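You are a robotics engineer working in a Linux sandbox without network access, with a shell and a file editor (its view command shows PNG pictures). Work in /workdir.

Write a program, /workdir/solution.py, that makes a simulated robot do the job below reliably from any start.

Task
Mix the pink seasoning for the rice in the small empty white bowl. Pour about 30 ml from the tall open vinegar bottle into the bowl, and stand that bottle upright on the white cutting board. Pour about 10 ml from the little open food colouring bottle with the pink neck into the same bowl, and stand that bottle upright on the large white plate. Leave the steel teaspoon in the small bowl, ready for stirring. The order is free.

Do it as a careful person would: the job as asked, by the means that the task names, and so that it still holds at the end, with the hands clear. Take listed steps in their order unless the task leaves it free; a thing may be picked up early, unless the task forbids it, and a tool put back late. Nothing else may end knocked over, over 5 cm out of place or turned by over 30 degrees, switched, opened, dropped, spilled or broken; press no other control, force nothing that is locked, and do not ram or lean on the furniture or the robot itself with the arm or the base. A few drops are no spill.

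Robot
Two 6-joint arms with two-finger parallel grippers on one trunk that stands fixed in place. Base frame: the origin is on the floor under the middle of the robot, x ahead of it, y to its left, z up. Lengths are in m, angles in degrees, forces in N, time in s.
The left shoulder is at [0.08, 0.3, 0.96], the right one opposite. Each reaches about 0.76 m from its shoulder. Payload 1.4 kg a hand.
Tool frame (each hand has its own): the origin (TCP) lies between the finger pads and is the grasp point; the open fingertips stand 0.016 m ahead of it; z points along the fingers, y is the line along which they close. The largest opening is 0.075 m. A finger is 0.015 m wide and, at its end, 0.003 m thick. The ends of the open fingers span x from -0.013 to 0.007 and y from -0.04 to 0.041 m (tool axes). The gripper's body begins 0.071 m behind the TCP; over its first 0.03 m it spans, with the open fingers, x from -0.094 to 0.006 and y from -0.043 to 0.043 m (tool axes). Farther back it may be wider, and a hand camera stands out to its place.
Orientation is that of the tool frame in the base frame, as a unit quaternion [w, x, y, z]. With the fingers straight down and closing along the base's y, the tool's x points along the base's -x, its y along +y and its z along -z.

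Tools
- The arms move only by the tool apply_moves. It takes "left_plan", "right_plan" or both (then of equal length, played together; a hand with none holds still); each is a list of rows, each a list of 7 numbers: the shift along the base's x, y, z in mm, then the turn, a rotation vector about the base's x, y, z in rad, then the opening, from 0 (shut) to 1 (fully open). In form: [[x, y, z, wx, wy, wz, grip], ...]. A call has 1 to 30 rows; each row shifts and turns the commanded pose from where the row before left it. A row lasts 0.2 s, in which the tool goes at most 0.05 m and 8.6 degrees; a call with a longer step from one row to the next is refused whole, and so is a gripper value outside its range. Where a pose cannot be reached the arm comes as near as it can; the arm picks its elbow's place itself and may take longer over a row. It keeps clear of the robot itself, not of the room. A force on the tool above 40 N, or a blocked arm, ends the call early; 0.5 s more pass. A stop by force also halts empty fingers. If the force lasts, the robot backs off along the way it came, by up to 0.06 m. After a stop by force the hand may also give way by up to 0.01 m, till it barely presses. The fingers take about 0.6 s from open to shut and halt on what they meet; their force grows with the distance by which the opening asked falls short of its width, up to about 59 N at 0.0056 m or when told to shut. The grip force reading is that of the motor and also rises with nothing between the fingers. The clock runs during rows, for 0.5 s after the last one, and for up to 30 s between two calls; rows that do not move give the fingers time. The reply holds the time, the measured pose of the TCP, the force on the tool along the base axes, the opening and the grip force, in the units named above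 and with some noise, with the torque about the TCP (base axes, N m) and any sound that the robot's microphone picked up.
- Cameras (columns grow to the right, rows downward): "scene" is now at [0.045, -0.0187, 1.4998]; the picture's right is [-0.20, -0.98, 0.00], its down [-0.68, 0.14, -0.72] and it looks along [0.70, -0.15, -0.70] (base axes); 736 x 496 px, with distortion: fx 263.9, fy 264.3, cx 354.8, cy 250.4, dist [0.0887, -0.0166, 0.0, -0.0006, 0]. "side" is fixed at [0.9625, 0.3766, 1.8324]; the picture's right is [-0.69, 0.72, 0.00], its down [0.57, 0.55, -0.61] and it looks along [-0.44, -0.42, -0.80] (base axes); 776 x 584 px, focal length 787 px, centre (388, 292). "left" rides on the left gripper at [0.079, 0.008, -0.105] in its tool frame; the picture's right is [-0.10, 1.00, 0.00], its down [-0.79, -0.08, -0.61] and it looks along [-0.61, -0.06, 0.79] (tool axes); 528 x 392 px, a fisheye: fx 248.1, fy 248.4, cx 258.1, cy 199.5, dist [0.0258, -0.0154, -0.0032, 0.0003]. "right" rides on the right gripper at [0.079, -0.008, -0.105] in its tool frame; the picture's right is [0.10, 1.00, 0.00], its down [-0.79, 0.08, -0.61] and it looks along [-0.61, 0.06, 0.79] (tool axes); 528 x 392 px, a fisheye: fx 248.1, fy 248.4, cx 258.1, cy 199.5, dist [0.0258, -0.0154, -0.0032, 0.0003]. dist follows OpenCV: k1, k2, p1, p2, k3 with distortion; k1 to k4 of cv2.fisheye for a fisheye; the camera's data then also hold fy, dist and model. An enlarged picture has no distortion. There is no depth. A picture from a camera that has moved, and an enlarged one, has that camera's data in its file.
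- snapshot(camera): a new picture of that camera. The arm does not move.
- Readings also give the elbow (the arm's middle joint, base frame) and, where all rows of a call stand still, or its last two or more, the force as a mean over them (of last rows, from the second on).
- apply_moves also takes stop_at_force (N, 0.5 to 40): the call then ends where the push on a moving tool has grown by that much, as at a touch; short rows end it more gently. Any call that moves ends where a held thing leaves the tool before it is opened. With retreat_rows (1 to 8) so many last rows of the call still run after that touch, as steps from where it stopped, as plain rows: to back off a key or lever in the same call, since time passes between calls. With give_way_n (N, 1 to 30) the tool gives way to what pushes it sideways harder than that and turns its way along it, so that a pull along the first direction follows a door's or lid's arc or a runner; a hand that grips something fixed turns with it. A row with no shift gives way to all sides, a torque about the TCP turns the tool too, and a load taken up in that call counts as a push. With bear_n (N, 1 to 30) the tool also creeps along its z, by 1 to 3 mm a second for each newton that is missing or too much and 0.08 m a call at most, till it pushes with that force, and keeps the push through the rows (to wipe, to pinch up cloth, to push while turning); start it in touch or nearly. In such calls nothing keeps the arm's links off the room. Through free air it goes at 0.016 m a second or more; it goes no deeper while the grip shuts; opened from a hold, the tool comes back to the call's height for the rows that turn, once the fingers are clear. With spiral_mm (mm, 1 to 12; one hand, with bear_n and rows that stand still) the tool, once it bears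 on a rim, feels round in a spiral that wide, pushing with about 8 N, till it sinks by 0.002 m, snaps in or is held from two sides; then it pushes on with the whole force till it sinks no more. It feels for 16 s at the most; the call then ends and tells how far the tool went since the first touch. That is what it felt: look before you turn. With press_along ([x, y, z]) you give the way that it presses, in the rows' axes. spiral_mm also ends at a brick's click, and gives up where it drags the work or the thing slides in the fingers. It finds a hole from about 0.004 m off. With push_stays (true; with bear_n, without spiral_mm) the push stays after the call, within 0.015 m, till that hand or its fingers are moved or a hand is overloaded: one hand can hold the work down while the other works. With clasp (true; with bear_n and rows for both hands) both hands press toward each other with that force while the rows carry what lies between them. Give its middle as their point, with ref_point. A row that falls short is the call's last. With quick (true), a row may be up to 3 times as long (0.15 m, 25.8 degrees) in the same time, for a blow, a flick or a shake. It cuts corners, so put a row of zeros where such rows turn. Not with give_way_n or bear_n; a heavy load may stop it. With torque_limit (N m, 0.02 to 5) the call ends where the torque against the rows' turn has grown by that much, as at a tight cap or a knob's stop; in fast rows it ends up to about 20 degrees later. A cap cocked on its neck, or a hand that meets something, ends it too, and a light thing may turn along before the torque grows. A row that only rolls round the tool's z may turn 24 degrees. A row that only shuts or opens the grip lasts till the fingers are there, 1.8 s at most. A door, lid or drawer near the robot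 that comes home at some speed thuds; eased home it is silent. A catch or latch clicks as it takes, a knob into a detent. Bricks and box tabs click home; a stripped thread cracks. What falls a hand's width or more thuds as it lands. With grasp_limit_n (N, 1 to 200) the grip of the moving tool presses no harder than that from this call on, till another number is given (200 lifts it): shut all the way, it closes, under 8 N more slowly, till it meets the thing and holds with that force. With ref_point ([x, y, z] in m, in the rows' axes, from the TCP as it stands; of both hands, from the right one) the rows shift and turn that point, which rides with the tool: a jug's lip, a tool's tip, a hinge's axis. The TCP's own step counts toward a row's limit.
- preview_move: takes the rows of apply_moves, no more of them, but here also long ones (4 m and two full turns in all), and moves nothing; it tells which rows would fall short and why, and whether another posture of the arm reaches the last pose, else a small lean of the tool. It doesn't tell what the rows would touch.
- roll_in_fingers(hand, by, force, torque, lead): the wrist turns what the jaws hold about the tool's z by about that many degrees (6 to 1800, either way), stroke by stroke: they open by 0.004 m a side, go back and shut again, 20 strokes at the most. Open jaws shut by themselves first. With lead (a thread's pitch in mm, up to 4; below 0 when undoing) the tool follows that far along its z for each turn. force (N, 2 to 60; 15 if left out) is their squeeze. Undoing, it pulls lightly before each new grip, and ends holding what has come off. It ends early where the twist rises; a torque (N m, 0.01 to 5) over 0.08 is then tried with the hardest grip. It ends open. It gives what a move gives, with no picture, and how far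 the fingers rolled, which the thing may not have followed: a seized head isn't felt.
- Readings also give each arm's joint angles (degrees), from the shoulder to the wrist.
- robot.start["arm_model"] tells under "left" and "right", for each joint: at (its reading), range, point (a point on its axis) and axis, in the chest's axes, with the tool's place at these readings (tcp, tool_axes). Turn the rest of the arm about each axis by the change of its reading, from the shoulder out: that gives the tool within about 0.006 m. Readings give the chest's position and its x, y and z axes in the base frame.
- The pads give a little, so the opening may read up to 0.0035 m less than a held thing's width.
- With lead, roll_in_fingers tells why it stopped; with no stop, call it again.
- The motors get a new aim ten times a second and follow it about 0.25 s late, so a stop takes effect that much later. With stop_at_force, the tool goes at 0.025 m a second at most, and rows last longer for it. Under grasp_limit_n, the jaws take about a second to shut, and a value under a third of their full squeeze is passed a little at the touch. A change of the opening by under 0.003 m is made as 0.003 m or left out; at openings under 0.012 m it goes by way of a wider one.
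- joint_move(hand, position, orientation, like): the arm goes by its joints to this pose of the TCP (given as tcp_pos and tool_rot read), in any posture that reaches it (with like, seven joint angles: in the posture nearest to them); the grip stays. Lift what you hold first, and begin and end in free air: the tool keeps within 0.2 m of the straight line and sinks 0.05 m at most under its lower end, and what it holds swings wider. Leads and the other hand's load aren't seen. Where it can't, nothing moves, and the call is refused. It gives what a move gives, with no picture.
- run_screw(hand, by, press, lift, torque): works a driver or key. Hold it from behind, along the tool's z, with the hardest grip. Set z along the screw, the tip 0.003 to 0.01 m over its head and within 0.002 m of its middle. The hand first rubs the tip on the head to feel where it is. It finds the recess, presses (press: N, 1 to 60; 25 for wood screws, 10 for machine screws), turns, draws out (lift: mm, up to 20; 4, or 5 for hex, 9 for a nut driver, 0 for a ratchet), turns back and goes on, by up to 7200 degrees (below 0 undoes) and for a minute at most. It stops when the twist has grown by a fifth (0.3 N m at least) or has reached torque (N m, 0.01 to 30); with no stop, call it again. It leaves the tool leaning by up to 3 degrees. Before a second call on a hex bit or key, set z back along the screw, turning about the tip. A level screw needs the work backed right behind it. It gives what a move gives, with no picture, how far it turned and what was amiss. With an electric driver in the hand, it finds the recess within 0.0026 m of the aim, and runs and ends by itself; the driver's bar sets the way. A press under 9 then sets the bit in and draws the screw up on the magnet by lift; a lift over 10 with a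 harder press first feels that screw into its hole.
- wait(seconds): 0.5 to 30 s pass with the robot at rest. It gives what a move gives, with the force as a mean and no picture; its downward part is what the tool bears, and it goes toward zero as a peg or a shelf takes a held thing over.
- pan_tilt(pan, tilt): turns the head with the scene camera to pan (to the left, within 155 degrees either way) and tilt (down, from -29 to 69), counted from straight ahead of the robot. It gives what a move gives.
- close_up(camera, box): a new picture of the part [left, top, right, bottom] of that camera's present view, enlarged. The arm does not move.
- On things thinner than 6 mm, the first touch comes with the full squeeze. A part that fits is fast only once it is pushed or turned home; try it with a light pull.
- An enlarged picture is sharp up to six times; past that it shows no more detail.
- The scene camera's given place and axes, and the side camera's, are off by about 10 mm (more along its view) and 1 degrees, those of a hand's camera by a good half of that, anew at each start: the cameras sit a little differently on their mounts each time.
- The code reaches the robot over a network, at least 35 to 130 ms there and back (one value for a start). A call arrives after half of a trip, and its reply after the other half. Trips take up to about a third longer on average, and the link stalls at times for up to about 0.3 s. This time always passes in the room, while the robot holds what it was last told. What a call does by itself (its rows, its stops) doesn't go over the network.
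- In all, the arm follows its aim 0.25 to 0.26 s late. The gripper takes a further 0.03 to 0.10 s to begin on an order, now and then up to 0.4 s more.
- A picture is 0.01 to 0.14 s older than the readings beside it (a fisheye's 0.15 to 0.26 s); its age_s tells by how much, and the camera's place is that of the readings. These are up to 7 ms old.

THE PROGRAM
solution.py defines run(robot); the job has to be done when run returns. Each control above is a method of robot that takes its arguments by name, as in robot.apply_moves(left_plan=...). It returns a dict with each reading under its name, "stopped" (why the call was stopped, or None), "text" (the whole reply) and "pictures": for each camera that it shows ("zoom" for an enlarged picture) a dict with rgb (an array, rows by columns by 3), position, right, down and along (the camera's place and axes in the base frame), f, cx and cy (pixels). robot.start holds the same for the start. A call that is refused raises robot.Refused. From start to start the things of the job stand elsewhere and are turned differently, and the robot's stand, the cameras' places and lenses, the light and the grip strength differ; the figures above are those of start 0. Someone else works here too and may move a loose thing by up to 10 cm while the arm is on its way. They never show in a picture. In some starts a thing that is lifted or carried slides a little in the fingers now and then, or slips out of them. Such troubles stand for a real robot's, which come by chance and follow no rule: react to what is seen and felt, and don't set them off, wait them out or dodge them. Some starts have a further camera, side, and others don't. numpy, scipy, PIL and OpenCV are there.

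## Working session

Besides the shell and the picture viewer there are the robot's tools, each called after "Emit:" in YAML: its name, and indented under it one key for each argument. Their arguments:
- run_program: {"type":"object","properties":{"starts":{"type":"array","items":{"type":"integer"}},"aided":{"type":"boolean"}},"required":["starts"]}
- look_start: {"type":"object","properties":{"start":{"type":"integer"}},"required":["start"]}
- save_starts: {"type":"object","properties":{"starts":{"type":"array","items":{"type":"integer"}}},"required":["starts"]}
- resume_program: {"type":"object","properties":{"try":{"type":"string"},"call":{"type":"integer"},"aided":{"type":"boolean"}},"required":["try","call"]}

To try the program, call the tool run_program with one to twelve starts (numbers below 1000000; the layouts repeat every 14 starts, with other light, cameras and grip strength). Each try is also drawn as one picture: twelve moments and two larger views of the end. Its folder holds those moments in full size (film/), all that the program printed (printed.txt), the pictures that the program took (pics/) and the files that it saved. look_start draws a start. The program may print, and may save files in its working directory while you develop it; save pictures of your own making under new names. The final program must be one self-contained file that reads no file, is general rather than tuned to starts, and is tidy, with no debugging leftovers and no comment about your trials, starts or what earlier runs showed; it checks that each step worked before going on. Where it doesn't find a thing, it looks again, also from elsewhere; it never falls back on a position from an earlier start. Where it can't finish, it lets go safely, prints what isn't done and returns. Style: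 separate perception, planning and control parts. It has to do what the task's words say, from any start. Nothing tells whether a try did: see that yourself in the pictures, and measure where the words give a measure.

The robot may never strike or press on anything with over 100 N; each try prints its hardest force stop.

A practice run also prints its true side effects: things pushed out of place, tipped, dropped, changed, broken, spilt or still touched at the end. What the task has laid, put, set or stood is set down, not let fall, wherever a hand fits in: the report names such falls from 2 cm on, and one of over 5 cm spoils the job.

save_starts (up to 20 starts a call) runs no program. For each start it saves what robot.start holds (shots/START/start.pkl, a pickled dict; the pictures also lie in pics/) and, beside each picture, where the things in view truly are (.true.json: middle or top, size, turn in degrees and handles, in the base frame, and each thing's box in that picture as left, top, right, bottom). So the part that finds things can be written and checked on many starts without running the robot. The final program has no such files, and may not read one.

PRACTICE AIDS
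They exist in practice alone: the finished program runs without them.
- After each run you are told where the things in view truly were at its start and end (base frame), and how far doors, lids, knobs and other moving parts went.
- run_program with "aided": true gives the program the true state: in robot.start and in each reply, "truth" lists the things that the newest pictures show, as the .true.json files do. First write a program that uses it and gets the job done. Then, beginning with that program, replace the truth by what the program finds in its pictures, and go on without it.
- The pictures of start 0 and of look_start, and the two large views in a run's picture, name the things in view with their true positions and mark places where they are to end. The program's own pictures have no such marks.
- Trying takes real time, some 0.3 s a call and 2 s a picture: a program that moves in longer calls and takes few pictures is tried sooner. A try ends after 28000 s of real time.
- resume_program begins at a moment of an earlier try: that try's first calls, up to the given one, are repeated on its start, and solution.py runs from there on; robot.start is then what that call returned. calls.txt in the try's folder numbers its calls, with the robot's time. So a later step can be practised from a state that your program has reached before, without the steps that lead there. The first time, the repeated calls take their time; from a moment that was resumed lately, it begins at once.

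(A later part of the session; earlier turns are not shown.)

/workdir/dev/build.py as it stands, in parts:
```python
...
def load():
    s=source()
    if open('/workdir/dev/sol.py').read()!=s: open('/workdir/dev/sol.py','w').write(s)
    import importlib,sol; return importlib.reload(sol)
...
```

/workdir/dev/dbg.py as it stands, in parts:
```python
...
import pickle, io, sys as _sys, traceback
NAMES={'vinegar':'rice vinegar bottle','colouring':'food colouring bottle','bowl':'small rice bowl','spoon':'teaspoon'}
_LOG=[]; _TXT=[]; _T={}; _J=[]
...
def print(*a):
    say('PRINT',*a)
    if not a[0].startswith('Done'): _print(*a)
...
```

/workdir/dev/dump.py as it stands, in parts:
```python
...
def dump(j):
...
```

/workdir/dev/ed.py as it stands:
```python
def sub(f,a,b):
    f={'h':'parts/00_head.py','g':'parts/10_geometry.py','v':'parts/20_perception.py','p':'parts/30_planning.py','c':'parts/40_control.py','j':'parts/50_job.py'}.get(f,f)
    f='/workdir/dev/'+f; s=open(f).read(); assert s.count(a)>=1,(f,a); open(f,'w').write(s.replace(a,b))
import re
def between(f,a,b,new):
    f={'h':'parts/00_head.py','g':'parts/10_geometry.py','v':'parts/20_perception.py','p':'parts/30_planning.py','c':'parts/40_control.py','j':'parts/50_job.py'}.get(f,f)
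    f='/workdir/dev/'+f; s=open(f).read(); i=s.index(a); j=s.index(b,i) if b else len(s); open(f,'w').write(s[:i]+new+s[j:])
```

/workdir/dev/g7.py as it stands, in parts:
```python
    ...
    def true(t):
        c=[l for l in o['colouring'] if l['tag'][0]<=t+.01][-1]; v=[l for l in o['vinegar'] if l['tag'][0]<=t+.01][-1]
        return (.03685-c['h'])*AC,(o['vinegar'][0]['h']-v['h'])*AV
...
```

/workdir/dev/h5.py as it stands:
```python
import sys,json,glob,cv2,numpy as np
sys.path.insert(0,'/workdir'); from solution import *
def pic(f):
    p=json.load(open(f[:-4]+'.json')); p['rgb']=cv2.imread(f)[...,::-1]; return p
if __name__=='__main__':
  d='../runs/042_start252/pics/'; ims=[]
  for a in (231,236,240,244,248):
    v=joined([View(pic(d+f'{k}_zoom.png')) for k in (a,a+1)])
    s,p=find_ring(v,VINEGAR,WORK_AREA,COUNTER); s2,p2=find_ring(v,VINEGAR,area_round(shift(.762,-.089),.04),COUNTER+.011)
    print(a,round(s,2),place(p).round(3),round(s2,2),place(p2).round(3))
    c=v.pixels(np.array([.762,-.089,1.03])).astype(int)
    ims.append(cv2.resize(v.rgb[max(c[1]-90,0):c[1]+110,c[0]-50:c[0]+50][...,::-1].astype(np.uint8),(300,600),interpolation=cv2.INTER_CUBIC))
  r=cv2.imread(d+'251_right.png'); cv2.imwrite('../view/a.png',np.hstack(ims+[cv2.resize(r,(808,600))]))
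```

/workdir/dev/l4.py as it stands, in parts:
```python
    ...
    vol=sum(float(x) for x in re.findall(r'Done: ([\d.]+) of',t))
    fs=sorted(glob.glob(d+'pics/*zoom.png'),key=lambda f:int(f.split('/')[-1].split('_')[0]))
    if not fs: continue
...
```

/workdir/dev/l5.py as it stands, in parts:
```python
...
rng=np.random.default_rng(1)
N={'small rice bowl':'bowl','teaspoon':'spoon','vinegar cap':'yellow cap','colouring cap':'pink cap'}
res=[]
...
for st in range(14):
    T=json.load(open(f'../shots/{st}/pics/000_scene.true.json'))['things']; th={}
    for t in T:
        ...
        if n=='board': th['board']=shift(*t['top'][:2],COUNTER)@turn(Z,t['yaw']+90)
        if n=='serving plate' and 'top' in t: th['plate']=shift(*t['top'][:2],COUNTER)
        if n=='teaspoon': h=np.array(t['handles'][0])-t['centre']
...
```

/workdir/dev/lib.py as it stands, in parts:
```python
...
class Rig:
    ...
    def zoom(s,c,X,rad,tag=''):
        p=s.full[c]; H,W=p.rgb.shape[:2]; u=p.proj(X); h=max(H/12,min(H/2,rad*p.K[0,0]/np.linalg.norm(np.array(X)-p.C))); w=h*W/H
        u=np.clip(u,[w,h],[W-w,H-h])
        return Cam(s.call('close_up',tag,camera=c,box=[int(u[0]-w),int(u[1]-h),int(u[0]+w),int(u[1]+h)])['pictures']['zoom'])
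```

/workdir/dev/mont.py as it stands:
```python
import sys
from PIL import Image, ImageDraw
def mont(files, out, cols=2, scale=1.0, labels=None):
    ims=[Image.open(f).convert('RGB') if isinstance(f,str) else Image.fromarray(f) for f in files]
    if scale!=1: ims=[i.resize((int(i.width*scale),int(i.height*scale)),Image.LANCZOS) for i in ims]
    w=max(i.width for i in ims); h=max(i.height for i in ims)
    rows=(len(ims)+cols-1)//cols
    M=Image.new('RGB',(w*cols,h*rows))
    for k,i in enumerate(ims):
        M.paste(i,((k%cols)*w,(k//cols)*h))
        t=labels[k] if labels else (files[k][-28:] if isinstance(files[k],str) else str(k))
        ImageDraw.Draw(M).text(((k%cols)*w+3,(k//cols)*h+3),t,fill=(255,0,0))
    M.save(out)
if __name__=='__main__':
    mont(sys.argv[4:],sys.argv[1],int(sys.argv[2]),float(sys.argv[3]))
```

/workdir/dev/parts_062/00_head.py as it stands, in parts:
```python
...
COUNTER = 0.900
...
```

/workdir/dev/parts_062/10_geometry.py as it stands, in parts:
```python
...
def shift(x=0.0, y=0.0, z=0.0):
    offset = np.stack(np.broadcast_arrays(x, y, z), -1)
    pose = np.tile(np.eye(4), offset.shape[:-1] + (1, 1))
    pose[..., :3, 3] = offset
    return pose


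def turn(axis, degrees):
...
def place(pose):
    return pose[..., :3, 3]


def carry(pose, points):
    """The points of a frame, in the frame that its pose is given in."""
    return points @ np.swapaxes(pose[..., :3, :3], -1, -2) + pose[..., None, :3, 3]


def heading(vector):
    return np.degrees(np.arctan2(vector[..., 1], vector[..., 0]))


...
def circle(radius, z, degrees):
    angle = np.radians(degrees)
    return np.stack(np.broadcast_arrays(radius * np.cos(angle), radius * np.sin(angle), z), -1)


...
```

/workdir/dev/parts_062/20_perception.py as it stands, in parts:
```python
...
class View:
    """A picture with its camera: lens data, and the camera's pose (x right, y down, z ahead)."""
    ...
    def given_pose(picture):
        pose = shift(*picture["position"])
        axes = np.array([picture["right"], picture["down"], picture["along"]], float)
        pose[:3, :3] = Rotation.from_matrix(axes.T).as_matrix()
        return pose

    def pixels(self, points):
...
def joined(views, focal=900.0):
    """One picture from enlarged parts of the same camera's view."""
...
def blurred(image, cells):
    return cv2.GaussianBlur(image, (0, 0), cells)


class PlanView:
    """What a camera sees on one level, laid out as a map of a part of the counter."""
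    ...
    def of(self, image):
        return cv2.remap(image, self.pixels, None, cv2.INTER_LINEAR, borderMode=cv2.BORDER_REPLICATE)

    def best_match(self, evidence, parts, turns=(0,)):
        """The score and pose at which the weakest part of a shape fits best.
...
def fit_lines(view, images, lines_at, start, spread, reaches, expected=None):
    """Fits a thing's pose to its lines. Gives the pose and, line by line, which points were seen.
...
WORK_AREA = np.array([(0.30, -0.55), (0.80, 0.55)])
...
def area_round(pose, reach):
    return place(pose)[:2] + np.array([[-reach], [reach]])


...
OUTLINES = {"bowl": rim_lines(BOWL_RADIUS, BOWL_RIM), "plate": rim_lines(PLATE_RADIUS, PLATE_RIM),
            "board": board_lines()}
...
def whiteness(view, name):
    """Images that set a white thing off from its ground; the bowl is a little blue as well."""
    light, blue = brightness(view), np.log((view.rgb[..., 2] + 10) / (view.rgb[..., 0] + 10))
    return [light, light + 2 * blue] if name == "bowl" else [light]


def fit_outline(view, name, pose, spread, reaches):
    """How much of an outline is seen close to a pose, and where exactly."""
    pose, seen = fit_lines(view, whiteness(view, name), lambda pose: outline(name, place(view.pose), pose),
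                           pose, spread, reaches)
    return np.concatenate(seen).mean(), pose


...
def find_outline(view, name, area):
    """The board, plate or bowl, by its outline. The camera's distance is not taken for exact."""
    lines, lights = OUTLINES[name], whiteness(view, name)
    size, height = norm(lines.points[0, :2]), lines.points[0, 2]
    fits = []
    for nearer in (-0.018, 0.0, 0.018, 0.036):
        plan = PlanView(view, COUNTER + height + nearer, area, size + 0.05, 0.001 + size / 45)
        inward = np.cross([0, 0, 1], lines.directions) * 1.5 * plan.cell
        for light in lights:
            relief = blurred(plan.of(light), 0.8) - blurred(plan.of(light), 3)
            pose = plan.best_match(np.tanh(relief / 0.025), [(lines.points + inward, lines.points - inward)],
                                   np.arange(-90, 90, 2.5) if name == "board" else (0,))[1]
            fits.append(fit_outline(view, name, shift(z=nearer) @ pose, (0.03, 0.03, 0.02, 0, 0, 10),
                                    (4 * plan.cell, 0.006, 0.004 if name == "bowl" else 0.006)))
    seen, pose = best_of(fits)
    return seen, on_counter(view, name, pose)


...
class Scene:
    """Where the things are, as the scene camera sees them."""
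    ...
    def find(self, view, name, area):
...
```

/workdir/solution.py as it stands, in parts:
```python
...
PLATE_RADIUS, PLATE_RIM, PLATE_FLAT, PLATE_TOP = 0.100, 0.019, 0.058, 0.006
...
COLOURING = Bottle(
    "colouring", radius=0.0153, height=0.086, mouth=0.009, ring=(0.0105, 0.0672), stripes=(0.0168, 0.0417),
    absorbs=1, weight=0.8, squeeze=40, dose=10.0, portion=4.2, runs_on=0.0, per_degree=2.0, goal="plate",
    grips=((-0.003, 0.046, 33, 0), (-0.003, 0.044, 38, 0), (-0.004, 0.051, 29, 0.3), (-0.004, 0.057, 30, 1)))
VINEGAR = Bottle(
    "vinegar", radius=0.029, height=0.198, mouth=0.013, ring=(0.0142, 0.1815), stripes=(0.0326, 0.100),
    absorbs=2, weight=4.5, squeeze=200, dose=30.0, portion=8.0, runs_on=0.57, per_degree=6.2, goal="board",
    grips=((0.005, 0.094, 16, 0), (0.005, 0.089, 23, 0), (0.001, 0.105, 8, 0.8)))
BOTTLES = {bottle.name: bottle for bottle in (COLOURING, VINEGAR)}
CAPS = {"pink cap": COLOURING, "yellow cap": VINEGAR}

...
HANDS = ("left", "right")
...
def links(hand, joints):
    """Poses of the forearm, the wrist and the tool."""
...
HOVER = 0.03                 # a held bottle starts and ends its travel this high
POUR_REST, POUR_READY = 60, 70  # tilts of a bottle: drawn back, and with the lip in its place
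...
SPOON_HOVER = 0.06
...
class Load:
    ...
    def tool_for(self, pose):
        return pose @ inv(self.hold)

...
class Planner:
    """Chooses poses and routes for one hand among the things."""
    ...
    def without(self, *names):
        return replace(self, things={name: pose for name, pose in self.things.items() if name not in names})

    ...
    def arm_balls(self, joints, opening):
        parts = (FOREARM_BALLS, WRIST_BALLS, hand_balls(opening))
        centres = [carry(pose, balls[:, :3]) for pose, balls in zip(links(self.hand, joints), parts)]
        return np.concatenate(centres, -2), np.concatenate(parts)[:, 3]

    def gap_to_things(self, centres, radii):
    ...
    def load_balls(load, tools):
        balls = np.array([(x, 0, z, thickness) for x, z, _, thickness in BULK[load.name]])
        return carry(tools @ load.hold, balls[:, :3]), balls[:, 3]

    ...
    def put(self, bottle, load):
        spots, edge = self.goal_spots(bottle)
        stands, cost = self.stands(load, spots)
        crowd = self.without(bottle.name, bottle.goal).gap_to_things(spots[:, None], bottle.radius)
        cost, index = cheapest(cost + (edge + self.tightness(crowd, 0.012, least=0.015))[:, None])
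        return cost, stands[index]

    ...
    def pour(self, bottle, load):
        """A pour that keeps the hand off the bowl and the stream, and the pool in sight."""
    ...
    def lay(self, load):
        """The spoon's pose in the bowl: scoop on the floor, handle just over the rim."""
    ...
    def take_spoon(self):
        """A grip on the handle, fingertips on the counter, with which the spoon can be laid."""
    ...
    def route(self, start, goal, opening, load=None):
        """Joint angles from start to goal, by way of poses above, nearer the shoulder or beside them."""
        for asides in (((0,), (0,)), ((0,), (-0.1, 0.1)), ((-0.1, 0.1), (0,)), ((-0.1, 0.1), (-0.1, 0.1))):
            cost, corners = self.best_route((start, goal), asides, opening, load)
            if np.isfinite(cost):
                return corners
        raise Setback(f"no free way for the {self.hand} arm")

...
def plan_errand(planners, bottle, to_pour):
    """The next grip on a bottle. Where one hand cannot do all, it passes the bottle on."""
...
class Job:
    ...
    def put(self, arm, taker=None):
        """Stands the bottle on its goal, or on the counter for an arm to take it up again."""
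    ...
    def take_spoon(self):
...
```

View /workdir/view/a.png

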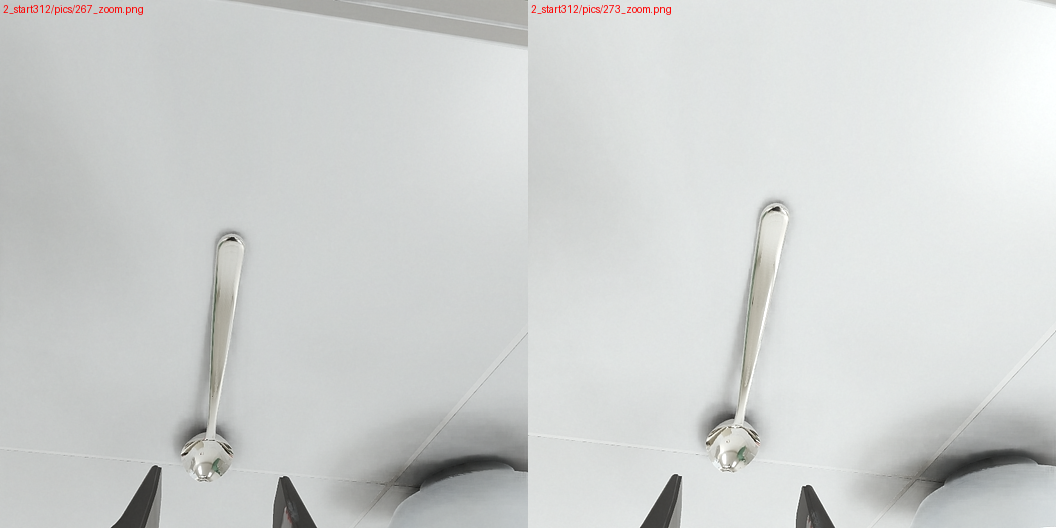

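```bash
cd /workdir/dev; cat > l7.py <<'E'
from h5 import *
from mont import mont
np.set_printoptions(precision=3,suppress=True)
d='../runs/062_start318/pics/'
fs=sorted(glob.glob(d+'*zoom.png')); ps=[(int(f.split('/')[-1][:3]),json.load(open(f[:-4]+'.json'))) for f in fs]
ov=[k for (k,p),(k2,p2) in zip(ps,ps[1:]) if k2==k+1 and p['position'][2]>1.4 and p2['position'][2]>1.4 and p['f']<1100 and p2['f']<1100 and p['cx']>p2['cx']+200]
print(ov)
ims=[];lab=[]
for k in ov:
    v=joined([View(pic(d+f'{j:03d}_zoom.png')) for j in (k,k+1)])
    s,p=Scene(None).find(v,'board',WORK_AREA); print(k,round(s,2),place(p),round(heading(p[:3,0])),end=' | ',flush=True)
    if len(ims)<6 and (s<0.75 or len(ims)<1):
        s2,p2=fit_outline(v,'board',shift(.815,-.02,.9)@turn(Z,2),(0.03,0.03,0.02,0,0,10),(0.02,0.01,0.006,0.006))
        im=np.ascontiguousarray(v.rgb.clip(0,255).astype(np.uint8))
        _,seen=fit_lines(v,whiteness(v,'board'),lambda q:[OUTLINES['board']],p2,(0.03,0.03,0.02,0,0,10),(0.006,))
        px=v.pixels(carry(p2,OUTLINES['board'].points))
        for q,ok in zip(px,seen[0]): cv2.circle(im,tuple(q.round().astype(int).tolist()),1,(0,200,0) if ok else (255,0,0),-1)
        c=px.mean(0).astype(int); ims.append(im[max(c[1]-150,0):c[1]+150,c[0]-260:c[0]+260]); lab.append(f'{k} {s:.2f} {s2:.2f}')
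mont(ims,'../view/a.png',2,1.2,lab)
E
python3 l7.py
```

```text
[27, 38, 141, 146, 256, 261, 265, 269, 275, 279, 283, 287, 292, 296, 300, 304, 314, 346, 350, 354, 358, 362, 370, 374, 378, 382, 386, 394, 398, 402, 406, 410, 418, 422, 426, 430, 434, 442, 446, 450, 454, 458, 466, 470, 474, 478]
27 0.91 [ 0.759 -0.012  0.9  ] 2 | 38 0.91 [ 0.759 -0.012  0.9  ] 2 | 141 0.91 [ 0.759 -0.012  0.9  ] 2 | 146 0.91 [ 0.759 -0.012  0.9  ] 2 | 256 0.55 [ 0.479 -0.327  0.9  ] 1 | 261 0.7 [ 0.767 -0.014  0.9  ] 2 | 265 0.67 [ 0.766 -0.008  0.9  ] 2 | 269 0.85 [ 0.762 -0.013  0.9  ] 2 | 275 0.55 [ 0.48  -0.326  0.9  ] 1 | 279 0.64 [ 0.767 -0.014  0.9  ] 2 | 283 0.67 [ 0.766 -0.008  0.9  ] 2 | 287 0.86 [ 0.762 -0.014  0.9  ] 2 | 292 0.54 [ 0.49  -0.312  0.9  ] 1 | 296 0.65 [ 0.767 -0.014  0.9  ] 2 | 300 0.67 [ 0.766 -0.008  0.9  ] 2 | 304 0.86 [ 0.762 -0.013  0.9  ] 2 | 314 0.76 [ 0.758 -0.015  0.9  ] 2 | 346 0.55 [ 0.479 -0.327  0.9  ] 1 | 350 0.69 [ 0.767 -0.014  0.9  ] 2 | 354 0.65 [ 0.766 -0.008  0.9  ] 2 | 358 0.55 [ 0.482 -0.328  0.9  ] 1 | 362 0.55 [ 0.48  -0.326  0.9  ] 1 | 370 0.55 [ 0.48  -0.326  0.9  ] 1 | 374 0.7 [ 0.767 -0.014  0.9  ] 2 | 378 0.66 [ 0.766 -0.008  0.9  ] 2 | 382 0.65 [ 0.769 -0.013  0.9  ] 2 | 386 0.55 [ 0.48  -0.325  0.9  ] 1 | 394 0.55 [ 0.479 -0.327  0.9  ] 1 | 398 0.68 [ 0.767 -0.014  0.9  ] 2 | 402 0.67 [ 0.766 -0.008  0.9  ] 2 | 406 0.55 [ 0.482 -0.328  0.9  ] 1 | 410 0.56 [ 0.48  -0.326  0.9  ] 1 | 418 0.54 [ 0.48  -0.326  0.9  ] 1 | 422 0.72 [ 0.765 -0.014  0.9  ] 2 | 426 0.67 [ 0.766 -0.008  0.9  ] 2 | 430 0.55 [ 0.483 -0.327  0.9  ] 1 | 434 0.55 [ 0.48  -0.326  0.9  ] 1 | 442 0.57 [ 0.48  -0.326  0.9  ] 1 | 446 0.65 [ 0.767 -0.014  0.9  ] 2 | 450 0.67 [ 0.766 -0.008  0.9  ] 2 | 454 0.56 [ 0.482 -0.328  0.9  ] 1 | 458 0.54 [ 0.48  -0.326  0.9  ] 1 |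 466 0.54 [ 0.48  -0.326  0.9  ] 1 | 470 0.7 [ 0.766 -0.014  0.9  ] 2 | 474 0.66 [ 0.766 -0.008  0.9  ] 2 | 478 0.88 [ 0.762 -0.013  0.9  ] 2 | 
```

View /workdir/view/a.png

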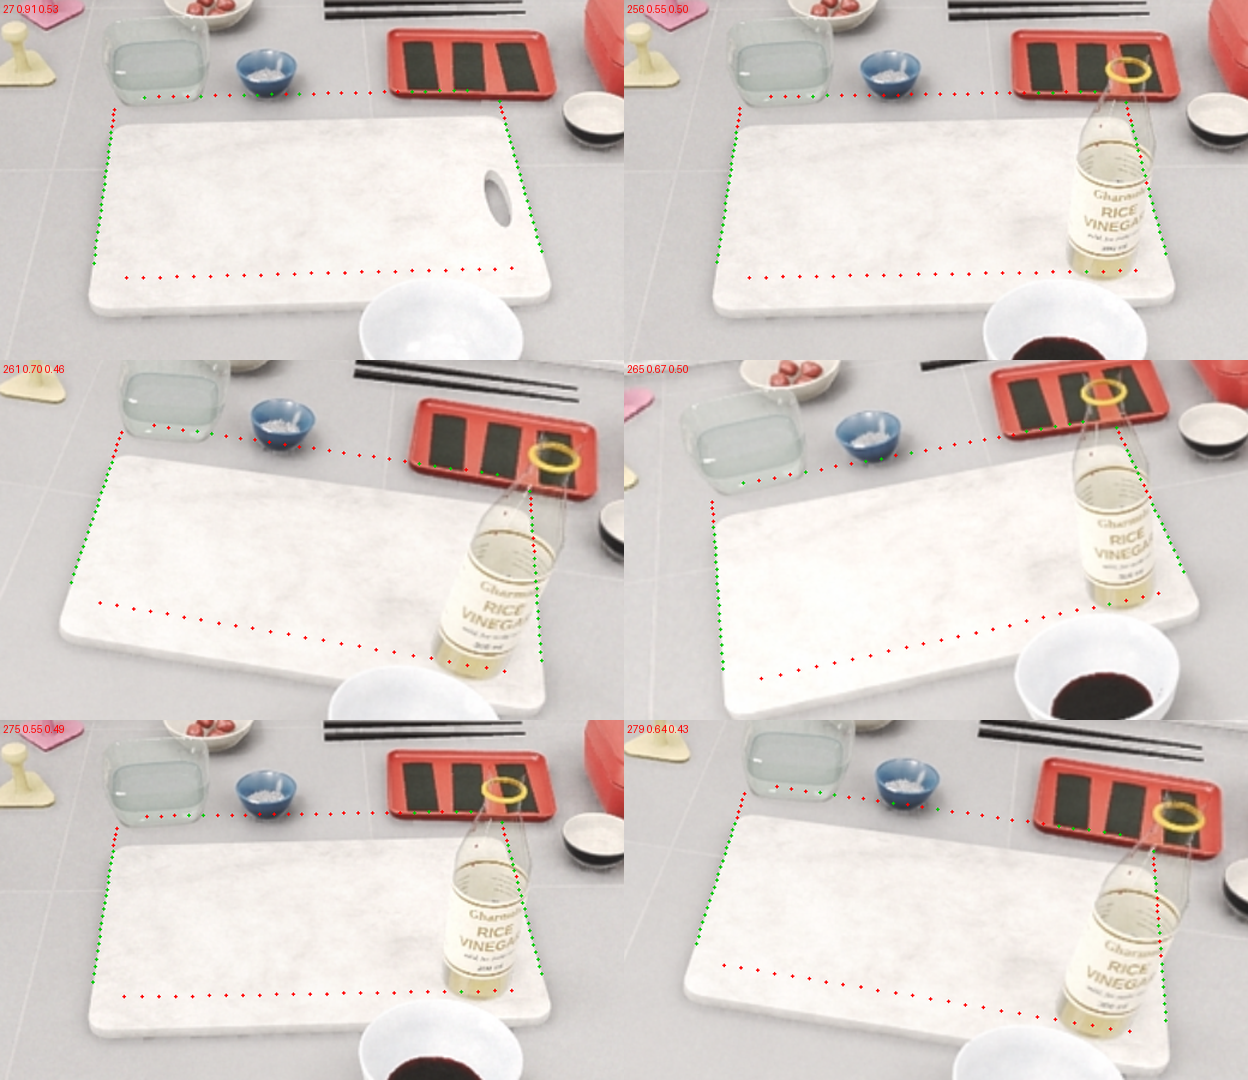

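```bash
cd /workdir/dev; cat > l8.py <<'E'
from h5 import *
np.set_printoptions(precision=3,suppress=True)
d='../runs/062_start318/pics/'
name='board'
for k in (27,256,261,265,269,358):
    view=joined([View(pic(d+f'{j:03d}_zoom.png')) for j in (k,k+1)])
    lines, lights = OUTLINES[name], whiteness(view, name)
    size, height = norm(lines.points[0, :2]), lines.points[0, 2]
    for area in (WORK_AREA+[(0,0),(0.1,0)],area_round(shift(.759,-.012),.04)):
      out=[]
      for nearer in (-0.036,-0.018, 0.0, 0.018, 0.036,0.054):
        plan = PlanView(view, COUNTER + height + nearer, area, size + 0.05, 0.001 + size / 45)
        inward = np.cross([0, 0, 1], lines.directions) * 1.5 * plan.cell
        light=lights[0]
        relief = blurred(plan.of(light), 0.8) - blurred(plan.of(light), 3)
        s,pose = plan.best_match(np.tanh(relief / 0.025), [(lines.points + inward, lines.points - inward)],np.arange(-90, 90, 2.5))
        f,q=fit_outline(view, name, shift(z=nearer) @ pose, (0.03, 0.03, 0.02, 0, 0, 10),(4 * plan.cell, 0.006, 0.006))
        out.append(f'{nearer}: {s:.2f} x{pose[0,3]:.3f} -> {f:.2f} z{q[2,3]-.9:.3f}')
      print(k,' | '.join(out))
E
python3 l8.py
```

```text
27 -0.036: 1.50 x0.808 -> 0.91 z-0.031 | -0.018: 1.07 x0.785 -> 0.91 z-0.031 | 0.0: 0.88 x0.481 -> 0.57 z-0.006 | 0.018: 0.89 x0.751 -> 0.48 z0.051 | 0.036: 0.96 x0.464 -> 0.51 z0.055 | 0.054: 0.97 x0.780 -> 0.52 z0.060
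27 -0.036: 1.23 x0.799 -> 0.91 z-0.031 | -0.018: 1.10 x0.782 -> 0.91 z-0.031 | 0.0: 0.73 x0.776 -> 0.91 z-0.031 | 0.018: 0.90 x0.753 -> 0.51 z0.049 | 0.036: 0.87 x0.731 -> 0.52 z0.050 | 0.054: 1.04 x0.776 -> 0.51 z0.061
256 -0.036: 1.34 x0.808 -> 0.84 z-0.031 | -0.018: 0.99 x0.492 -> 0.55 z0.000 | 0.0: 0.98 x0.481 -> 0.54 z-0.001 | 0.018: 0.99 x0.470 -> 0.52 z0.000 | 0.036: 0.97 x0.464 -> 0.52 z0.045 | 0.054: 0.90 x0.453 -> 0.64 z0.088
256 -0.036: 1.06 x0.799 -> 0.85 z-0.031 | -0.018: 1.00 x0.799 -> 0.80 z-0.031 | 0.0: 0.72 x0.776 -> 0.84 z-0.031 | 0.018: 0.86 x0.753 -> 0.55 z0.049 | 0.036: 0.86 x0.731 -> 0.56 z0.050 | 0.054: 0.90 x0.776 -> 0.50 z0.060
261 -0.036: 1.22 x0.808 -> 0.69 z-0.029 | -0.018: 0.93 x0.780 -> 0.70 z-0.029 | 0.0: 0.82 x0.475 -> 0.52 z-0.009 | 0.018: 0.86 x0.470 -> 0.47 z0.040 | 0.036: 0.84 x0.797 -> 0.54 z0.036 | 0.054: 0.89 x0.780 -> 0.53 z0.064
261 -0.036: 0.82 x0.799 -> 0.72 z-0.028 | -0.018: 0.99 x0.787 -> 0.69 z-0.029 | 0.0: 0.74 x0.776 -> 0.68 z-0.029 | 0.018: 0.82 x0.753 -> 0.60 z0.012 | 0.036: 0.85 x0.731 -> 0.48 z0.052 | 0.054: 0.84 x0.776 -> 0.52 z0.063
265 -0.036: 1.34 x0.808 -> 0.67 z-0.032 | -0.018: 1.00 x0.797 -> 0.67 z-0.032 | 0.0: 1.01 x0.475 -> 0.53 z0.001 | 0.018: 0.95 x0.470 -> 0.53 z0.001 | 0.036: 0.94 x0.458 -> 0.54 z0.037 | 0.054: 0.88 x0.447 -> 0.53 z0.052
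265 -0.036: 1.10 x0.799 -> 0.67 z-0.032 | -0.018: 0.94 x0.799 -> 0.67 z-0.032 | 0.0: 0.73 x0.776 -> 0.67 z-0.032 | 0.018: 0.83 x0.753 -> 0.51 z0.046 | 0.036: 0.83 x0.799 -> 0.52 z0.057 | 0.054: 0.85 x0.776 -> 0.51 z0.068
269 -0.036: 1.33 x0.808 -> 0.85 z-0.031 | -0.018: 0.96 x0.785 -> 0.85 z-0.031 | 0.0: 1.00 x0.481 -> 0.54 z0.004 | 0.018: 0.96 x0.475 -> 0.54 z0.005 | 0.036: 0.96 x0.464 -> 0.54 z0.043 | 0.054: 0.93 x0.402 -> 0.24 z0.060
269 -0.036: 0.91 x0.799 -> 0.86 z-0.031 | -0.018: 0.95 x0.782 -> 0.85 z-0.031 | 0.0: 0.74 x0.782 -> 0.62 z-0.032 | 0.018: 0.81 x0.753 -> 0.54 z0.018 | 0.036: 0.85 x0.737 -> 0.53 z0.051 | 0.054: 0.89 x0.782 -> 0.56 z0.064
358 -0.036: 1.35 x0.808 -> 0.66 z-0.032 | -0.018: 0.97 x0.492 -> 0.55 z0.001 | 0.0: 1.02 x0.481 -> 0.55 z0.003 | 0.018: 0.97 x0.475 -> 0.51 z0.010 | 0.036: 0.94 x0.458 -> 0.50 z0.040 | 0.054: 0.93 x0.408 -> 0.51 z0.067
358 -0.036: 0.89 x0.799 -> 0.88 z-0.031 | -0.018: 0.95 x0.787 -> 0.84 z-0.031 | 0.0: 0.74 x0.782 -> 0.65 z-0.032 | 0.018: 0.79 x0.753 -> 0.57 z0.012 | 0.036: 0.86 x0.737 -> 0.54 z0.051 | 0.054: 0.89 x0.782 -> 0.54 z0.064
```

```bash
cd /workdir/dev; cat > l9.py <<'E'
from h5 import *
import pickle
def overviews(d):
    fs=sorted(glob.glob(d+'*zoom.png'),key=lambda f:int(f.split('/')[-1].split('_')[0])); ps=[(int(f.split('/')[-1].split('_')[0]),json.load(open(f[:-4]+'.json'))) for f in fs]
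    return [k for (k,p),(k2,p2) in zip(ps,ps[1:]) if k2==k+1 and p['position'][2]>1.4 and p2['position'][2]>1.4 and p['f']<1100 and p2['f']<1100 and p['cx']>p2['cx']+200]
def ov(d,k): return joined([View(pic(d+f'{j:03d}_zoom.png')) for j in (k,k+1)])
def tries(view,name,area,ns):
    lines, lights = OUTLINES[name], whiteness(view, name)
    size, height = norm(lines.points[0, :2]), lines.points[0, 2]; out=[]
    for nearer in ns:
        plan = PlanView(view, COUNTER + height + nearer, area, size + 0.05, 0.001 + size / 45)
        inward = np.cross([0, 0, 1], lines.directions) * 1.5 * plan.cell
        light=lights[0]
        relief = blurred(plan.of(light), 0.8) - blurred(plan.of(light), 3)
        s,pose = plan.best_match(np.tanh(relief / 0.025), [(lines.points + inward, lines.points - inward)],np.arange(-90, 90, 2.5) if name=='board' else (0,))
        f,q=fit_outline(view, name, shift(z=nearer) @ pose, (0.03, 0.03, 0.02, 0, 0, 10),(4 * plan.cell, 0.006, 0.006))
        out.append((f,q[2,3]-.9,q[0,3],q[1,3]))
    return np.array(out)
if __name__=='__main__':
  R={}
  for d in sorted(glob.glob('../runs/0[456]*_start*/pics/')):
    if d[8:11] not in ('042','043','051','052','055','062'): continue
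    ks=overviews(d)
    if not ks: continue
    o=tries(ov(d,ks[-1]),'board',WORK_AREA+[(0,0),(0.1,0)],(-0.054,-0.036,-0.018,0,0.018,0.036,0.054)); R[d]=o
    b=o[:,0].argmax(); good=np.hypot(*(o[:,2:]-o[b,2:]).T)<0.03
    print(d[17:20],f'{o[b,0]:.2f} z{o[b,1]*1000:.0f} false{o[~good,0].max(initial=0):.2f}',end=' | ',flush=True)
  pickle.dump(R,open('l9.pkl','wb'))
  z=np.array([o[o[:,0].argmax(),1] for o in R.values()]); print(len(z),z.mean(),z.std(),z.min(),z.max())
E
timeout 570 python3 l9.py
```

```text
249 0.94 z-4 false0.57 | 250 0.89 z-4 false0.56 | 251 0.94 z13 false0.56 | 252 0.98 z21 false0.62 | 253 0.93 z-14 false0.56 | 254 0.94 z6 false0.58 | 255 0.96 z-22 false0.59 | 256 0.99 z5 false0.59 | 257 0.91 z8 false0.64 | 258 0.94 z-7 false0.64 | 259 0.90 z-7 false0.57 | 260 0.75 z-14 false0.62 | 261 0.95 z-20 false0.75 | 262 0.85 z7 false0.56 | 263 0.96 z-7 false0.56 | 264 0.83 z11 false0.53 | 265 0.95 z-19 false0.75 | 266 0.92 z8 false0.61 | 267 0.90 z2 false0.64 | 268 0.95 z-4 false0.55 | 269 0.95 z-4 false0.59 | 270 0.95 z-6 false0.67 | 271 0.90 z-9 false0.56 | 272 0.95 z-28 false0.55 | 273 0.97 z-17 false0.61 | 274 0.96 z3 false0.54 | 275 0.95 z-5 false0.58 | 276 0.83 z-1 false0.57 | 277 0.90 z-11 false0.53 | 278 0.86 z18 false0.54 | 279 0.93 z-13 false0.54 | 280 0.97 z-1 false0.59 | 281 0.90 z17 false0.69 | 282 0.88 z4 false0.48 | 283 0.95 z1 false0.61 | 284 0.97 z3 false0.58 | 285 0.85 z29 false0.50 | 286 0.81 z-8 false0.57 | 287 0.98 z-3 false0.65 | 288 0.92 z6 false0.54 | 289 1.00 z7 false0.61 | 290 0.80 z-20 false0.66 | 291 0.96 z7 false0.43 | 292 0.93 z12 false0.52 | 293 0.86 z-5 false0.59 | 294 1.00 z-2 false0.62 | 295 0.94 z11 false0.56 | 296 0.93 z5 false0.56 | 297 0.97 z-17 false0.81 | 298 0.96 z-2 false0.59 | 299 0.83 z18 false0.53 | 300 0.97 z19 false0.67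 | 301 0.92 z-8 false0.56 | 302 0.94 z-4 false0.57 | 303 1.00 z4 false0.57 | 304 0.85 z2 false0.57 | 305 0.88 z7 false0.61 | 306 0.90 z4 false0.57 | 307 0.92 z7 false0.65 | 308 0.99 z6 false0.62 | 309 0.92 z14 false0.50 | 310 0.91 z-2 false0.55 | 311 0.95 z3 false0.65 | 312 0.98 z7 false0.61 | 313 0.92 z-7 false0.58 | 314 0.94 z4 false0.45 | 315 0.96 z1 false0.59 | 316 0.92 z3 false0.59 | 317 0.94 z-10 false0.60 | 318 0.88 z-31 false0.54 | 319 0.95 z16 false0.53 | 320 0.80 z-4 false0.53 | 72 -0.00029868154893570524 0.011542399572407096 -0.03086317225430668 0.028650538031373407
```

```bash
cd /workdir/dev; python3 - <<'E'
from ed import *
sub('v','for nearer in (-0.018, 0.0, 0.018, 0.036):','for nearer in (-0.036, -0.018, 0.0, 0.018, 0.036):')
E
cat j8.py; for s in 312 316 319 320; do echo == $s; python3 j8.py 062 $s | tr '\n' ';' | cut -c1-2200; echo; done
```

```text
import sys,glob,os,json
from h5 import *
from mont import mont
d=glob.glob(f'../runs/{sys.argv[1]}_start{sys.argv[2]}')[0]+'/pics/'
fs=sorted(glob.glob(d+'*_zoom.png'),key=lambda f:int(os.path.basename(f).split('_')[0]))
ov=joined([View(pic(d+f'{k:03d}_zoom.png')) for k in (27,28)])
s,b=find_outline(ov,'bowl',WORK_AREA)
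s,b0=refit_outline(View(pic(d+'029_zoom.png')),'bowl',b,free=True)
o=[]
for f in fs:
    p=pic(f)
    if p['position'][2]<1.4 or p['f']<1500: continue
    v=View(p)
    if not v.shows(v.pixels(place(b0))): continue
    s,b=refit_outline(v,'bowl',b0); vol=pool_volume(v,b)
    o.append(f"{os.path.basename(f)[:3]}:{s:.2f}/{apart(b,b0)*1000:.0f}mm/{'-' if vol is None else round(vol,1)}")
print(*o)
== 312
029:0.98/0mm/0.0 030:0.98/0mm/0.0 056:0.98/0mm/0.0 059:0.87/0mm/0.0 066:0.82/0mm/0.0 071:0.83/0mm/0.0 076:0.82/0mm/0.0 081:0.85/0mm/2.9 083:0.84/0mm/3.4 088:0.86/0mm/7.3 090:0.88/0mm/7.2 095:0.85/0mm/9.7 097:0.84/0mm/9.4 117:0.98/0mm/8.7 118:0.98/0mm/8.9 120:0.97/0mm/8.7 123:0.98/0mm/8.9 125:0.98/0mm/8.5 127:0.98/0mm/8.6 142:0.97/0mm/8.9 143:0.98/0mm/8.6 164:0.98/0mm/8.6 167:0.90/0mm/9.0 174:0.83/0mm/7.3 176:0.83/0mm/8.7 180:0.87/0mm/7.1 183:0.90/0mm/8.8 187:0.83/0mm/7.2 189:0.83/0mm/8.7 194:0.83/0mm/7.7 198:0.82/0mm/19.2 200:0.84/0mm/20.1 205:0.88/0mm/23.4 207:0.85/0mm/23.6 211:0.85/1mm/32.6 214:0.85/1mm/32.6 218:0.83/0mm/33.0 223:0.83/0mm/34.8 225:0.84/0mm/35.0 229:0.87/0mm/42.1 231:0.84/0mm/42.2 254:0.98/0mm/43.0 255:0.98/0mm/42.6 258:0.98/0mm/42.5 288:0.97/0mm/42.8 313:0.99/0mm/43.0 342:0.98/0mm/42.8 367:0.98/0mm/42.9 391:0.98/0mm/42.8 415:0.98/0mm/43.1 439:0.98/0mm/43.2 463:0.99/0mm/43.1 487:0.98/0mm/42.9 502:0.98/0mm/43.1 517:0.98/0mm/42.8;

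== 316
029:0.98/0mm/0.0 030:0.98/0mm/0.0 056:0.98/0mm/0.0 059:0.88/0mm/0.0 066:0.83/0mm/0.0 071:0.89/0mm/0.0 076:0.88/0mm/0.0 081:0.85/0mm/2.4 083:0.89/0mm/2.6 088:0.89/0mm/4.9 090:0.89/0mm/4.9 095:0.87/0mm/7.9 097:0.88/0mm/7.9 102:0.88/0mm/8.9 104:0.83/0mm/8.8 109:0.89/0mm/9.3 134:0.98/0mm/8.7 136:0.98/0mm/8.7 139:0.98/0mm/8.7 140:0.98/0mm/8.7 142:0.98/0mm/8.8 166:0.61/2mm/17.5 169:0.98/0mm/9.3 176:0.91/0mm/7.3 178:0.93/0mm/9.4 182:0.90/0mm/7.3 184:0.91/0mm/9.3 189:0.89/0mm/9.4 193:0.88/0mm/9.4 198:0.94/0mm/9.5 202:0.92/0mm/9.6 207:0.93/0mm/18.3 209:0.92/0mm/18.4 213:0.89/0mm/24.1 216:0.90/0mm/24.5 220:0.88/0mm/0.0 222:0.93/0mm/32.5 227:0.93/0mm/44.0 229:0.93/0mm/43.8 248:0.98/0mm/43.7 250:0.98/0mm/44.0 253:0.98/0mm/43.8 281:0.98/0mm/43.7 307:0.97/0mm/43.8 316:0.98/0mm/44.9;

== 319
029:0.98/0mm/0.0 030:0.98/0mm/0.0 055:0.98/0mm/0.0 058:0.76/1mm/0.0 065:0.77/1mm/2.0 067:0.76/0mm/1.9 072:0.79/0mm/2.9 074:0.79/1mm/3.2 079:0.79/0mm/5.0 081:0.79/0mm/6.9 086:0.80/1mm/6.4 091:0.75/0mm/8.0 093:0.76/0mm/10.1 112:0.98/0mm/9.6 113:0.98/0mm/9.5 116:0.98/0mm/9.6 118:0.98/0mm/9.6 120:0.98/0mm/9.6 145:0.98/0mm/9.6 148:0.98/0mm/9.7 155:0.87/0mm/9.8 159:0.86/0mm/9.8 164:0.85/0mm/9.8 168:0.85/0mm/9.8 173:0.85/0mm/9.7 177:0.84/0mm/9.6 182:0.87/0mm/9.8 186:0.86/0mm/10.7 191:0.89/0mm/22.3 193:0.85/0mm/22.7 198:0.88/0mm/30.8 200:0.88/0mm/30.9 204:0.89/0mm/33.6 206:0.89/0mm/33.3 211:0.90/0mm/44.5 213:0.90/0mm/44.2 229:0.98/0mm/44.4 231:0.98/0mm/44.2 234:0.98/0mm/44.4 259:0.98/0mm/44.2 268:0.98/0mm/45.4;

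== 320
029:0.95/0mm/0.0 030:0.92/0mm/0.0 056:0.87/1mm/0.0 059:0.87/1mm/0.0 066:0.86/1mm/0.0 071:0.85/1mm/0.0 076:0.86/0mm/0.0 081:0.89/1mm/3.6 083:0.89/1mm/2.6 089:0.84/1mm/7.0 091:0.86/1mm/7.0 096:0.86/1mm/8.3 098:0.88/1mm/8.7 103:0.85/1mm/9.6 123:0.92/0mm/9.4 124:0.94/0mm/9.6 127:0.93/0mm/9.7 129:0.94/0mm/9.7 131:0.94/0mm/9.4 152:0.93/0mm/9.5 155:0.94/0mm/9.4 162:0.83/0mm/9.5 166:0.84/0mm/9.4 171:0.84/0mm/9.4 175:0.83/0mm/9.3 180:0.84/0mm/9.2 184:0.84/0mm/10.0 189:0.84/0mm/17.8 191:0.84/0mm/17.7 196:0.86/0mm/26.6 198:0.87/0mm/27.5 202:0.84/1mm/32.8 204:0.83/1mm/31.6 209:0.83/0mm/42.5 211:0.84/0mm/42.6 228:0.87/0mm/43.4 230:0.87/0mm/43.5 232:0.87/0mm/43.0 235:0.90/0mm/43.7 263:0.80/0mm/43.0 274:0.89/0mm/44.0;
```

```bash
cd /workdir/dev; cat > m1.py <<'E'
import glob,re,numpy as np
C=[];V=[]
for d in sorted(glob.glob('../runs/0[456]*_start*/')):
    if d[8:11] not in ('042','043','051','052','054','055','056','062'): continue
    t=open(d+'printed.txt').read()
    c=re.findall(r'Done: ([\d.]+) of 10',t); v=re.findall(r'Done: ([\d.]+) of 30',t)
    C+=map(float,c); V+=map(float,v)
print(np.sort(C)); print(np.sort(V)); print(np.mean(C),np.std(C),np.mean(V),np.std(V))
E
python3 m1.py; cat g4.py | head -50
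```

```text
[ 8.2  8.4  8.6  8.7  8.7  8.7  8.7  8.8  8.8  8.8  8.9  8.9  9.   9.
  9.   9.   9.1  9.2  9.2  9.3  9.3  9.3  9.3  9.3  9.3  9.4  9.4  9.4
  9.4  9.4  9.4  9.5  9.5  9.5  9.5  9.5  9.6  9.6  9.7  9.7  9.7  9.7
  9.8  9.8  9.8  9.8  9.9  9.9  9.9  9.9  9.9 10.  10.  10.  10.  10.
 10.  10.1 10.1 10.1 10.2 10.3 10.3 10.3 10.4 10.4 10.4 10.5 10.5 10.8
 10.9 10.9 10.9 11.8 18.8]
[27.6 28.  28.5 28.5 28.7 28.8 28.8 28.9 29.2 29.6 29.6 29.6 29.7 29.9
 30.1 30.1 30.1 30.1 30.1 30.2 30.2 30.3 30.4 30.4 30.5 30.6 30.6 30.6
 30.7 30.8 30.9 31.  31.  31.  31.1 31.2 31.3 31.4 31.5 31.6 31.6 31.6
 31.7 31.8 31.9 32.  32.  32.2 32.2 32.4 32.5 32.5 32.6 32.7 33.  33.1
 33.1 33.2 33.3 33.6 33.7 33.8 33.8 33.9 33.9 34.  34.  34.1 34.4 34.5
 34.6 34.7 34.7 34.9 35.1]
9.757333333333333 1.2395884621742637 31.550666666666665 1.871781563704008
from gauge3 import *
B=sys.argv[1]; b=BB[B]; rows=[]; T=[]
for d in sorted(glob.glob('/workdir/runs/03[78]*')):
    L=pickle.load(open(d+'/lev.pkl','rb')); e=[e for e in L if e['B']==B][0]; v=View(pic(e)); p,x,g,eye=fit(v,b,e['pose']); phi,hs=shore(v,b,p,g,eye); h=np.nanmedian(hs[abs(phi)<62])
    if not np.isfinite(h) or (B=='colouring' and h<.03): continue
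    # fronto-parallel cut through the axis
    eyep=carry(inv(p),place(v.pose)[None])[0]; a=np.radians(heading(eyep)); side=np.array([-np.sin(a),np.cos(a),0])
    s=np.arange(-g['R']*1.15,g['R']*1.15,g['R']/150); z=np.arange(g['hi']*1.15,-g['R']*1.5,-g['R']/150)
    P=s[None,:,None]*side+z[:,None,None]*np.array([0,0,1.]); u=np.stack([v.sample(v.rgb[...,c],carry(p,P)) for c in range(3)],-1)
    u=np.ascontiguousarray(u.astype(np.uint8))
    for r_,col in ((g['bore'],(0,255,0)),(g['R'],(0,0,255))):
        for sg in (-1,1): u[::12,np.abs(s-sg*r_).argmin()]=col
    for zz in (0,.005,h): u[np.abs(z-zz).argmin(),::6]=(255,0,0)
    T.append(u)
    if B=='colouring':
        k=np.abs(z-(h-.001)).argmin(); line=np.median(np.stack([v.sample(v.rgb[...,1],carry(p,P[k+j])) for j in range(-6,7)]),0); dk=line<(np.percentile(line,30)+np.median(line[abs(abs(s)-.0148)<.0003]))/2
        dk&=abs(s)<.0152; rows.append((s[dk].min()*1e3,s[dk].max()*1e3))
if rows: rows=np.array(rows); print(((rows[:,1]-rows[:,0])/2).round(2), np.median((rows[:,1]-rows[:,0])/2))
sheet([T[i] for i in (0,3,6,12)],4)
```

```bash
cd /workdir/dev; cat > m2.py <<'E'
from h5 import *
import solution as S, time, pickle, os, sys
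N={'small rice bowl':'bowl','teaspoon':'spoon','vinegar cap':'yellow cap','colouring cap':'pink cap','rice vinegar bottle':'vinegar','food colouring bottle':'colouring'}
EYE=np.array([0.045,0,1.5])
def layout(st):
    T=json.load(open(f'../shots/{st}/pics/000_scene.true.json'))['things']; th={}
    for t in T:
        n=t['name']
        if n in N and 'centre' in t: th[N[n]]=shift(*t['centre'][:2],COUNTER)@turn(Z,t['yaw']*(n=='teaspoon'))
        if n=='board': th['board']=shift(*t['top'][:2],COUNTER)@turn(Z,t['yaw']+90)
        if n=='serving plate' and 'top' in t: th['plate']=shift(*t['top'][:2],COUNTER)
        if n=='teaspoon': h=np.array(t['handles'][0])-t['centre']
    th['spoon']=shift(*place(th['spoon']))@turn(Z,heading(h))@shift(-0.07)
    return th
if not os.path.exists('m2.pkl'):
    C=[]
    for st in range(14):
        th=layout(st)
        for b in (COLOURING,VINEGAR):
            Ps={h:Planner(h,lambda x:x,dict(th),EYE) for h in HANDS}
            e=plan_errand(Ps,b,True); P=Ps[e.hand]; L=e.load
            a=L.tool_for(shift(z=HOVER)@e.stand)
            c,stand=P.put(b,L)
            if e.pours:
                pr=L.tool_for(P.pour(b,L)[1].pose(POUR_REST)); C.append((st,b.name+' in',e.hand,dict(th),a,pr,L)); a=pr
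            if np.isfinite(c):
                C.append((st,b.name+' out',e.hand,dict(th),a,L.tool_for(shift(z=HOVER)@stand),L)); th[b.name]=stand
            else: th[b.name]=shift(z=PLATE_TOP)@th['plate'] if b is COLOURING else shift(-.06,-.1,.011)@th['board']
        o=[(*Planner(h,lambda x:x,th,EYE).take_spoon(),h) for h in HANDS]; c,L,h=min(o,key=lambda x:x[0]); P=Planner(h,lambda x:x,th,EYE)
        C.append((st,'spoon',h,dict(th),shift(z=SPOON_HOVER)@L.tool_for(th['spoon']),shift(z=SPOON_HOVER)@L.tool_for(P.lay(L)[1]),L))
    pickle.dump(C,open('m2.pkl','wb'))
C=pickle.load(open('m2.pkl','rb')); R={}
for st,kind,h,th,a,b,L in C:
    P=Planner(h,lambda x:x,th,EYE); co=P.route(a,b,max(L.width,.01),L)
    t=np.linspace(0,1,60); j=np.stack([np.interp(t,np.linspace(0,1,4),c) for c in co.T],-1); tools=links(h,j)[2]
    F=P.without(L.name); hb=F.load_balls(L,tools); ab=F.arm_balls(j,max(L.width,.01))
    low=(hb[0][...,2]-hb[1]).min(-1)-COUNTER; x=hb[0][...,0].min(-1)-(th['board'][0,3]-0.415)
    gap=np.minimum(F.gap_to_things(*hb),F.gap_to_things(*ab))
    R.setdefault(kind,[]).append((low.max(),x.min(),min(x[0],x[-1])-x.min(),gap.min(),min(gap[0],gap[-1])))
for k,v in R.items():
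    v=(np.array(v)*1000).round().astype(int); print(k); 
    for n,c in zip(('high','edge','back','gap','endgap'),v.T): print(f'  {n:7}',*[f'{x:4d}' for x in c])
E
timeout 570 python3 m2.py
```

```text
colouring in
  high     164  204  163  164  156  163  163  164  163  164  163  164  205  155
  edge      48   12   60   92   25  129  116   78  121  -22   46   33   73  124
  back      64   58   72   72    0   68   66   76   65   63   66    0    0   66
  gap       13   16   33   27   26   27   31   25   27   27   27   27   25   33
  endgap    13   16   33   27   26   27   31   25   27   27   27   27   25   33
colouring out
  high     163  205  163  164  155  163  164  164  163  163  164  164  205  155
  edge      49   39  119   49   87  129   78   33  118  106   16   91   87  124
  back      64   46   51   46    0   41    0   47    0   64   48   67    0   46
  gap       27   16   33   27   26   27   31   25   27   27   27   27   25   33
  endgap    27   16   33   27   26   27   31   25   27   27   27   27   25   33
vinegar in
  high     140  136  137  137  140  142  136  142  142  136   92  137  136  142
  edge     107  124  113  101  175   47  100   85   42  108  128  118   76   -6
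  back       0   52   72   76    0   43   74   78   48   69    0   68   74   40
  gap       49   43   43   43   46   40   43   45   40   40   46   34   36   40
  endgap    49   43   43   43   46   40   43   45   40   40   46   34   36   40
vinegar out
  high     151  153  153  153  152  152  153  212  153  153  153  153  152  153
  edge     107  126  113  101  102  192  100   85  113  109  127  118  198  118
  back       0   76   72   76   73    0   74   78   69   68   76   68    0   67
  gap       49   38   43   34   46   40   43   24   40   40   28   40   43   40
  endgap    49   38   43   34   46   40   43   24   40   40   28   40   43   40
spoon
  high     251  193  252  145  144  252  192  192  193  145  193  251  193  143
  edge      -3   26    6   -6  -32  -67   29    5   -2  -23   29   19    9  -27
  back       0    0    0   70   76   64    0    0   62   81    0    0    0   69
  gap       37   41   37   34   36   34   37   37   41   36   41   37   41   35
  endgap    37   41   37   34   36   34   37   37   41   36   41   37   41   35
```

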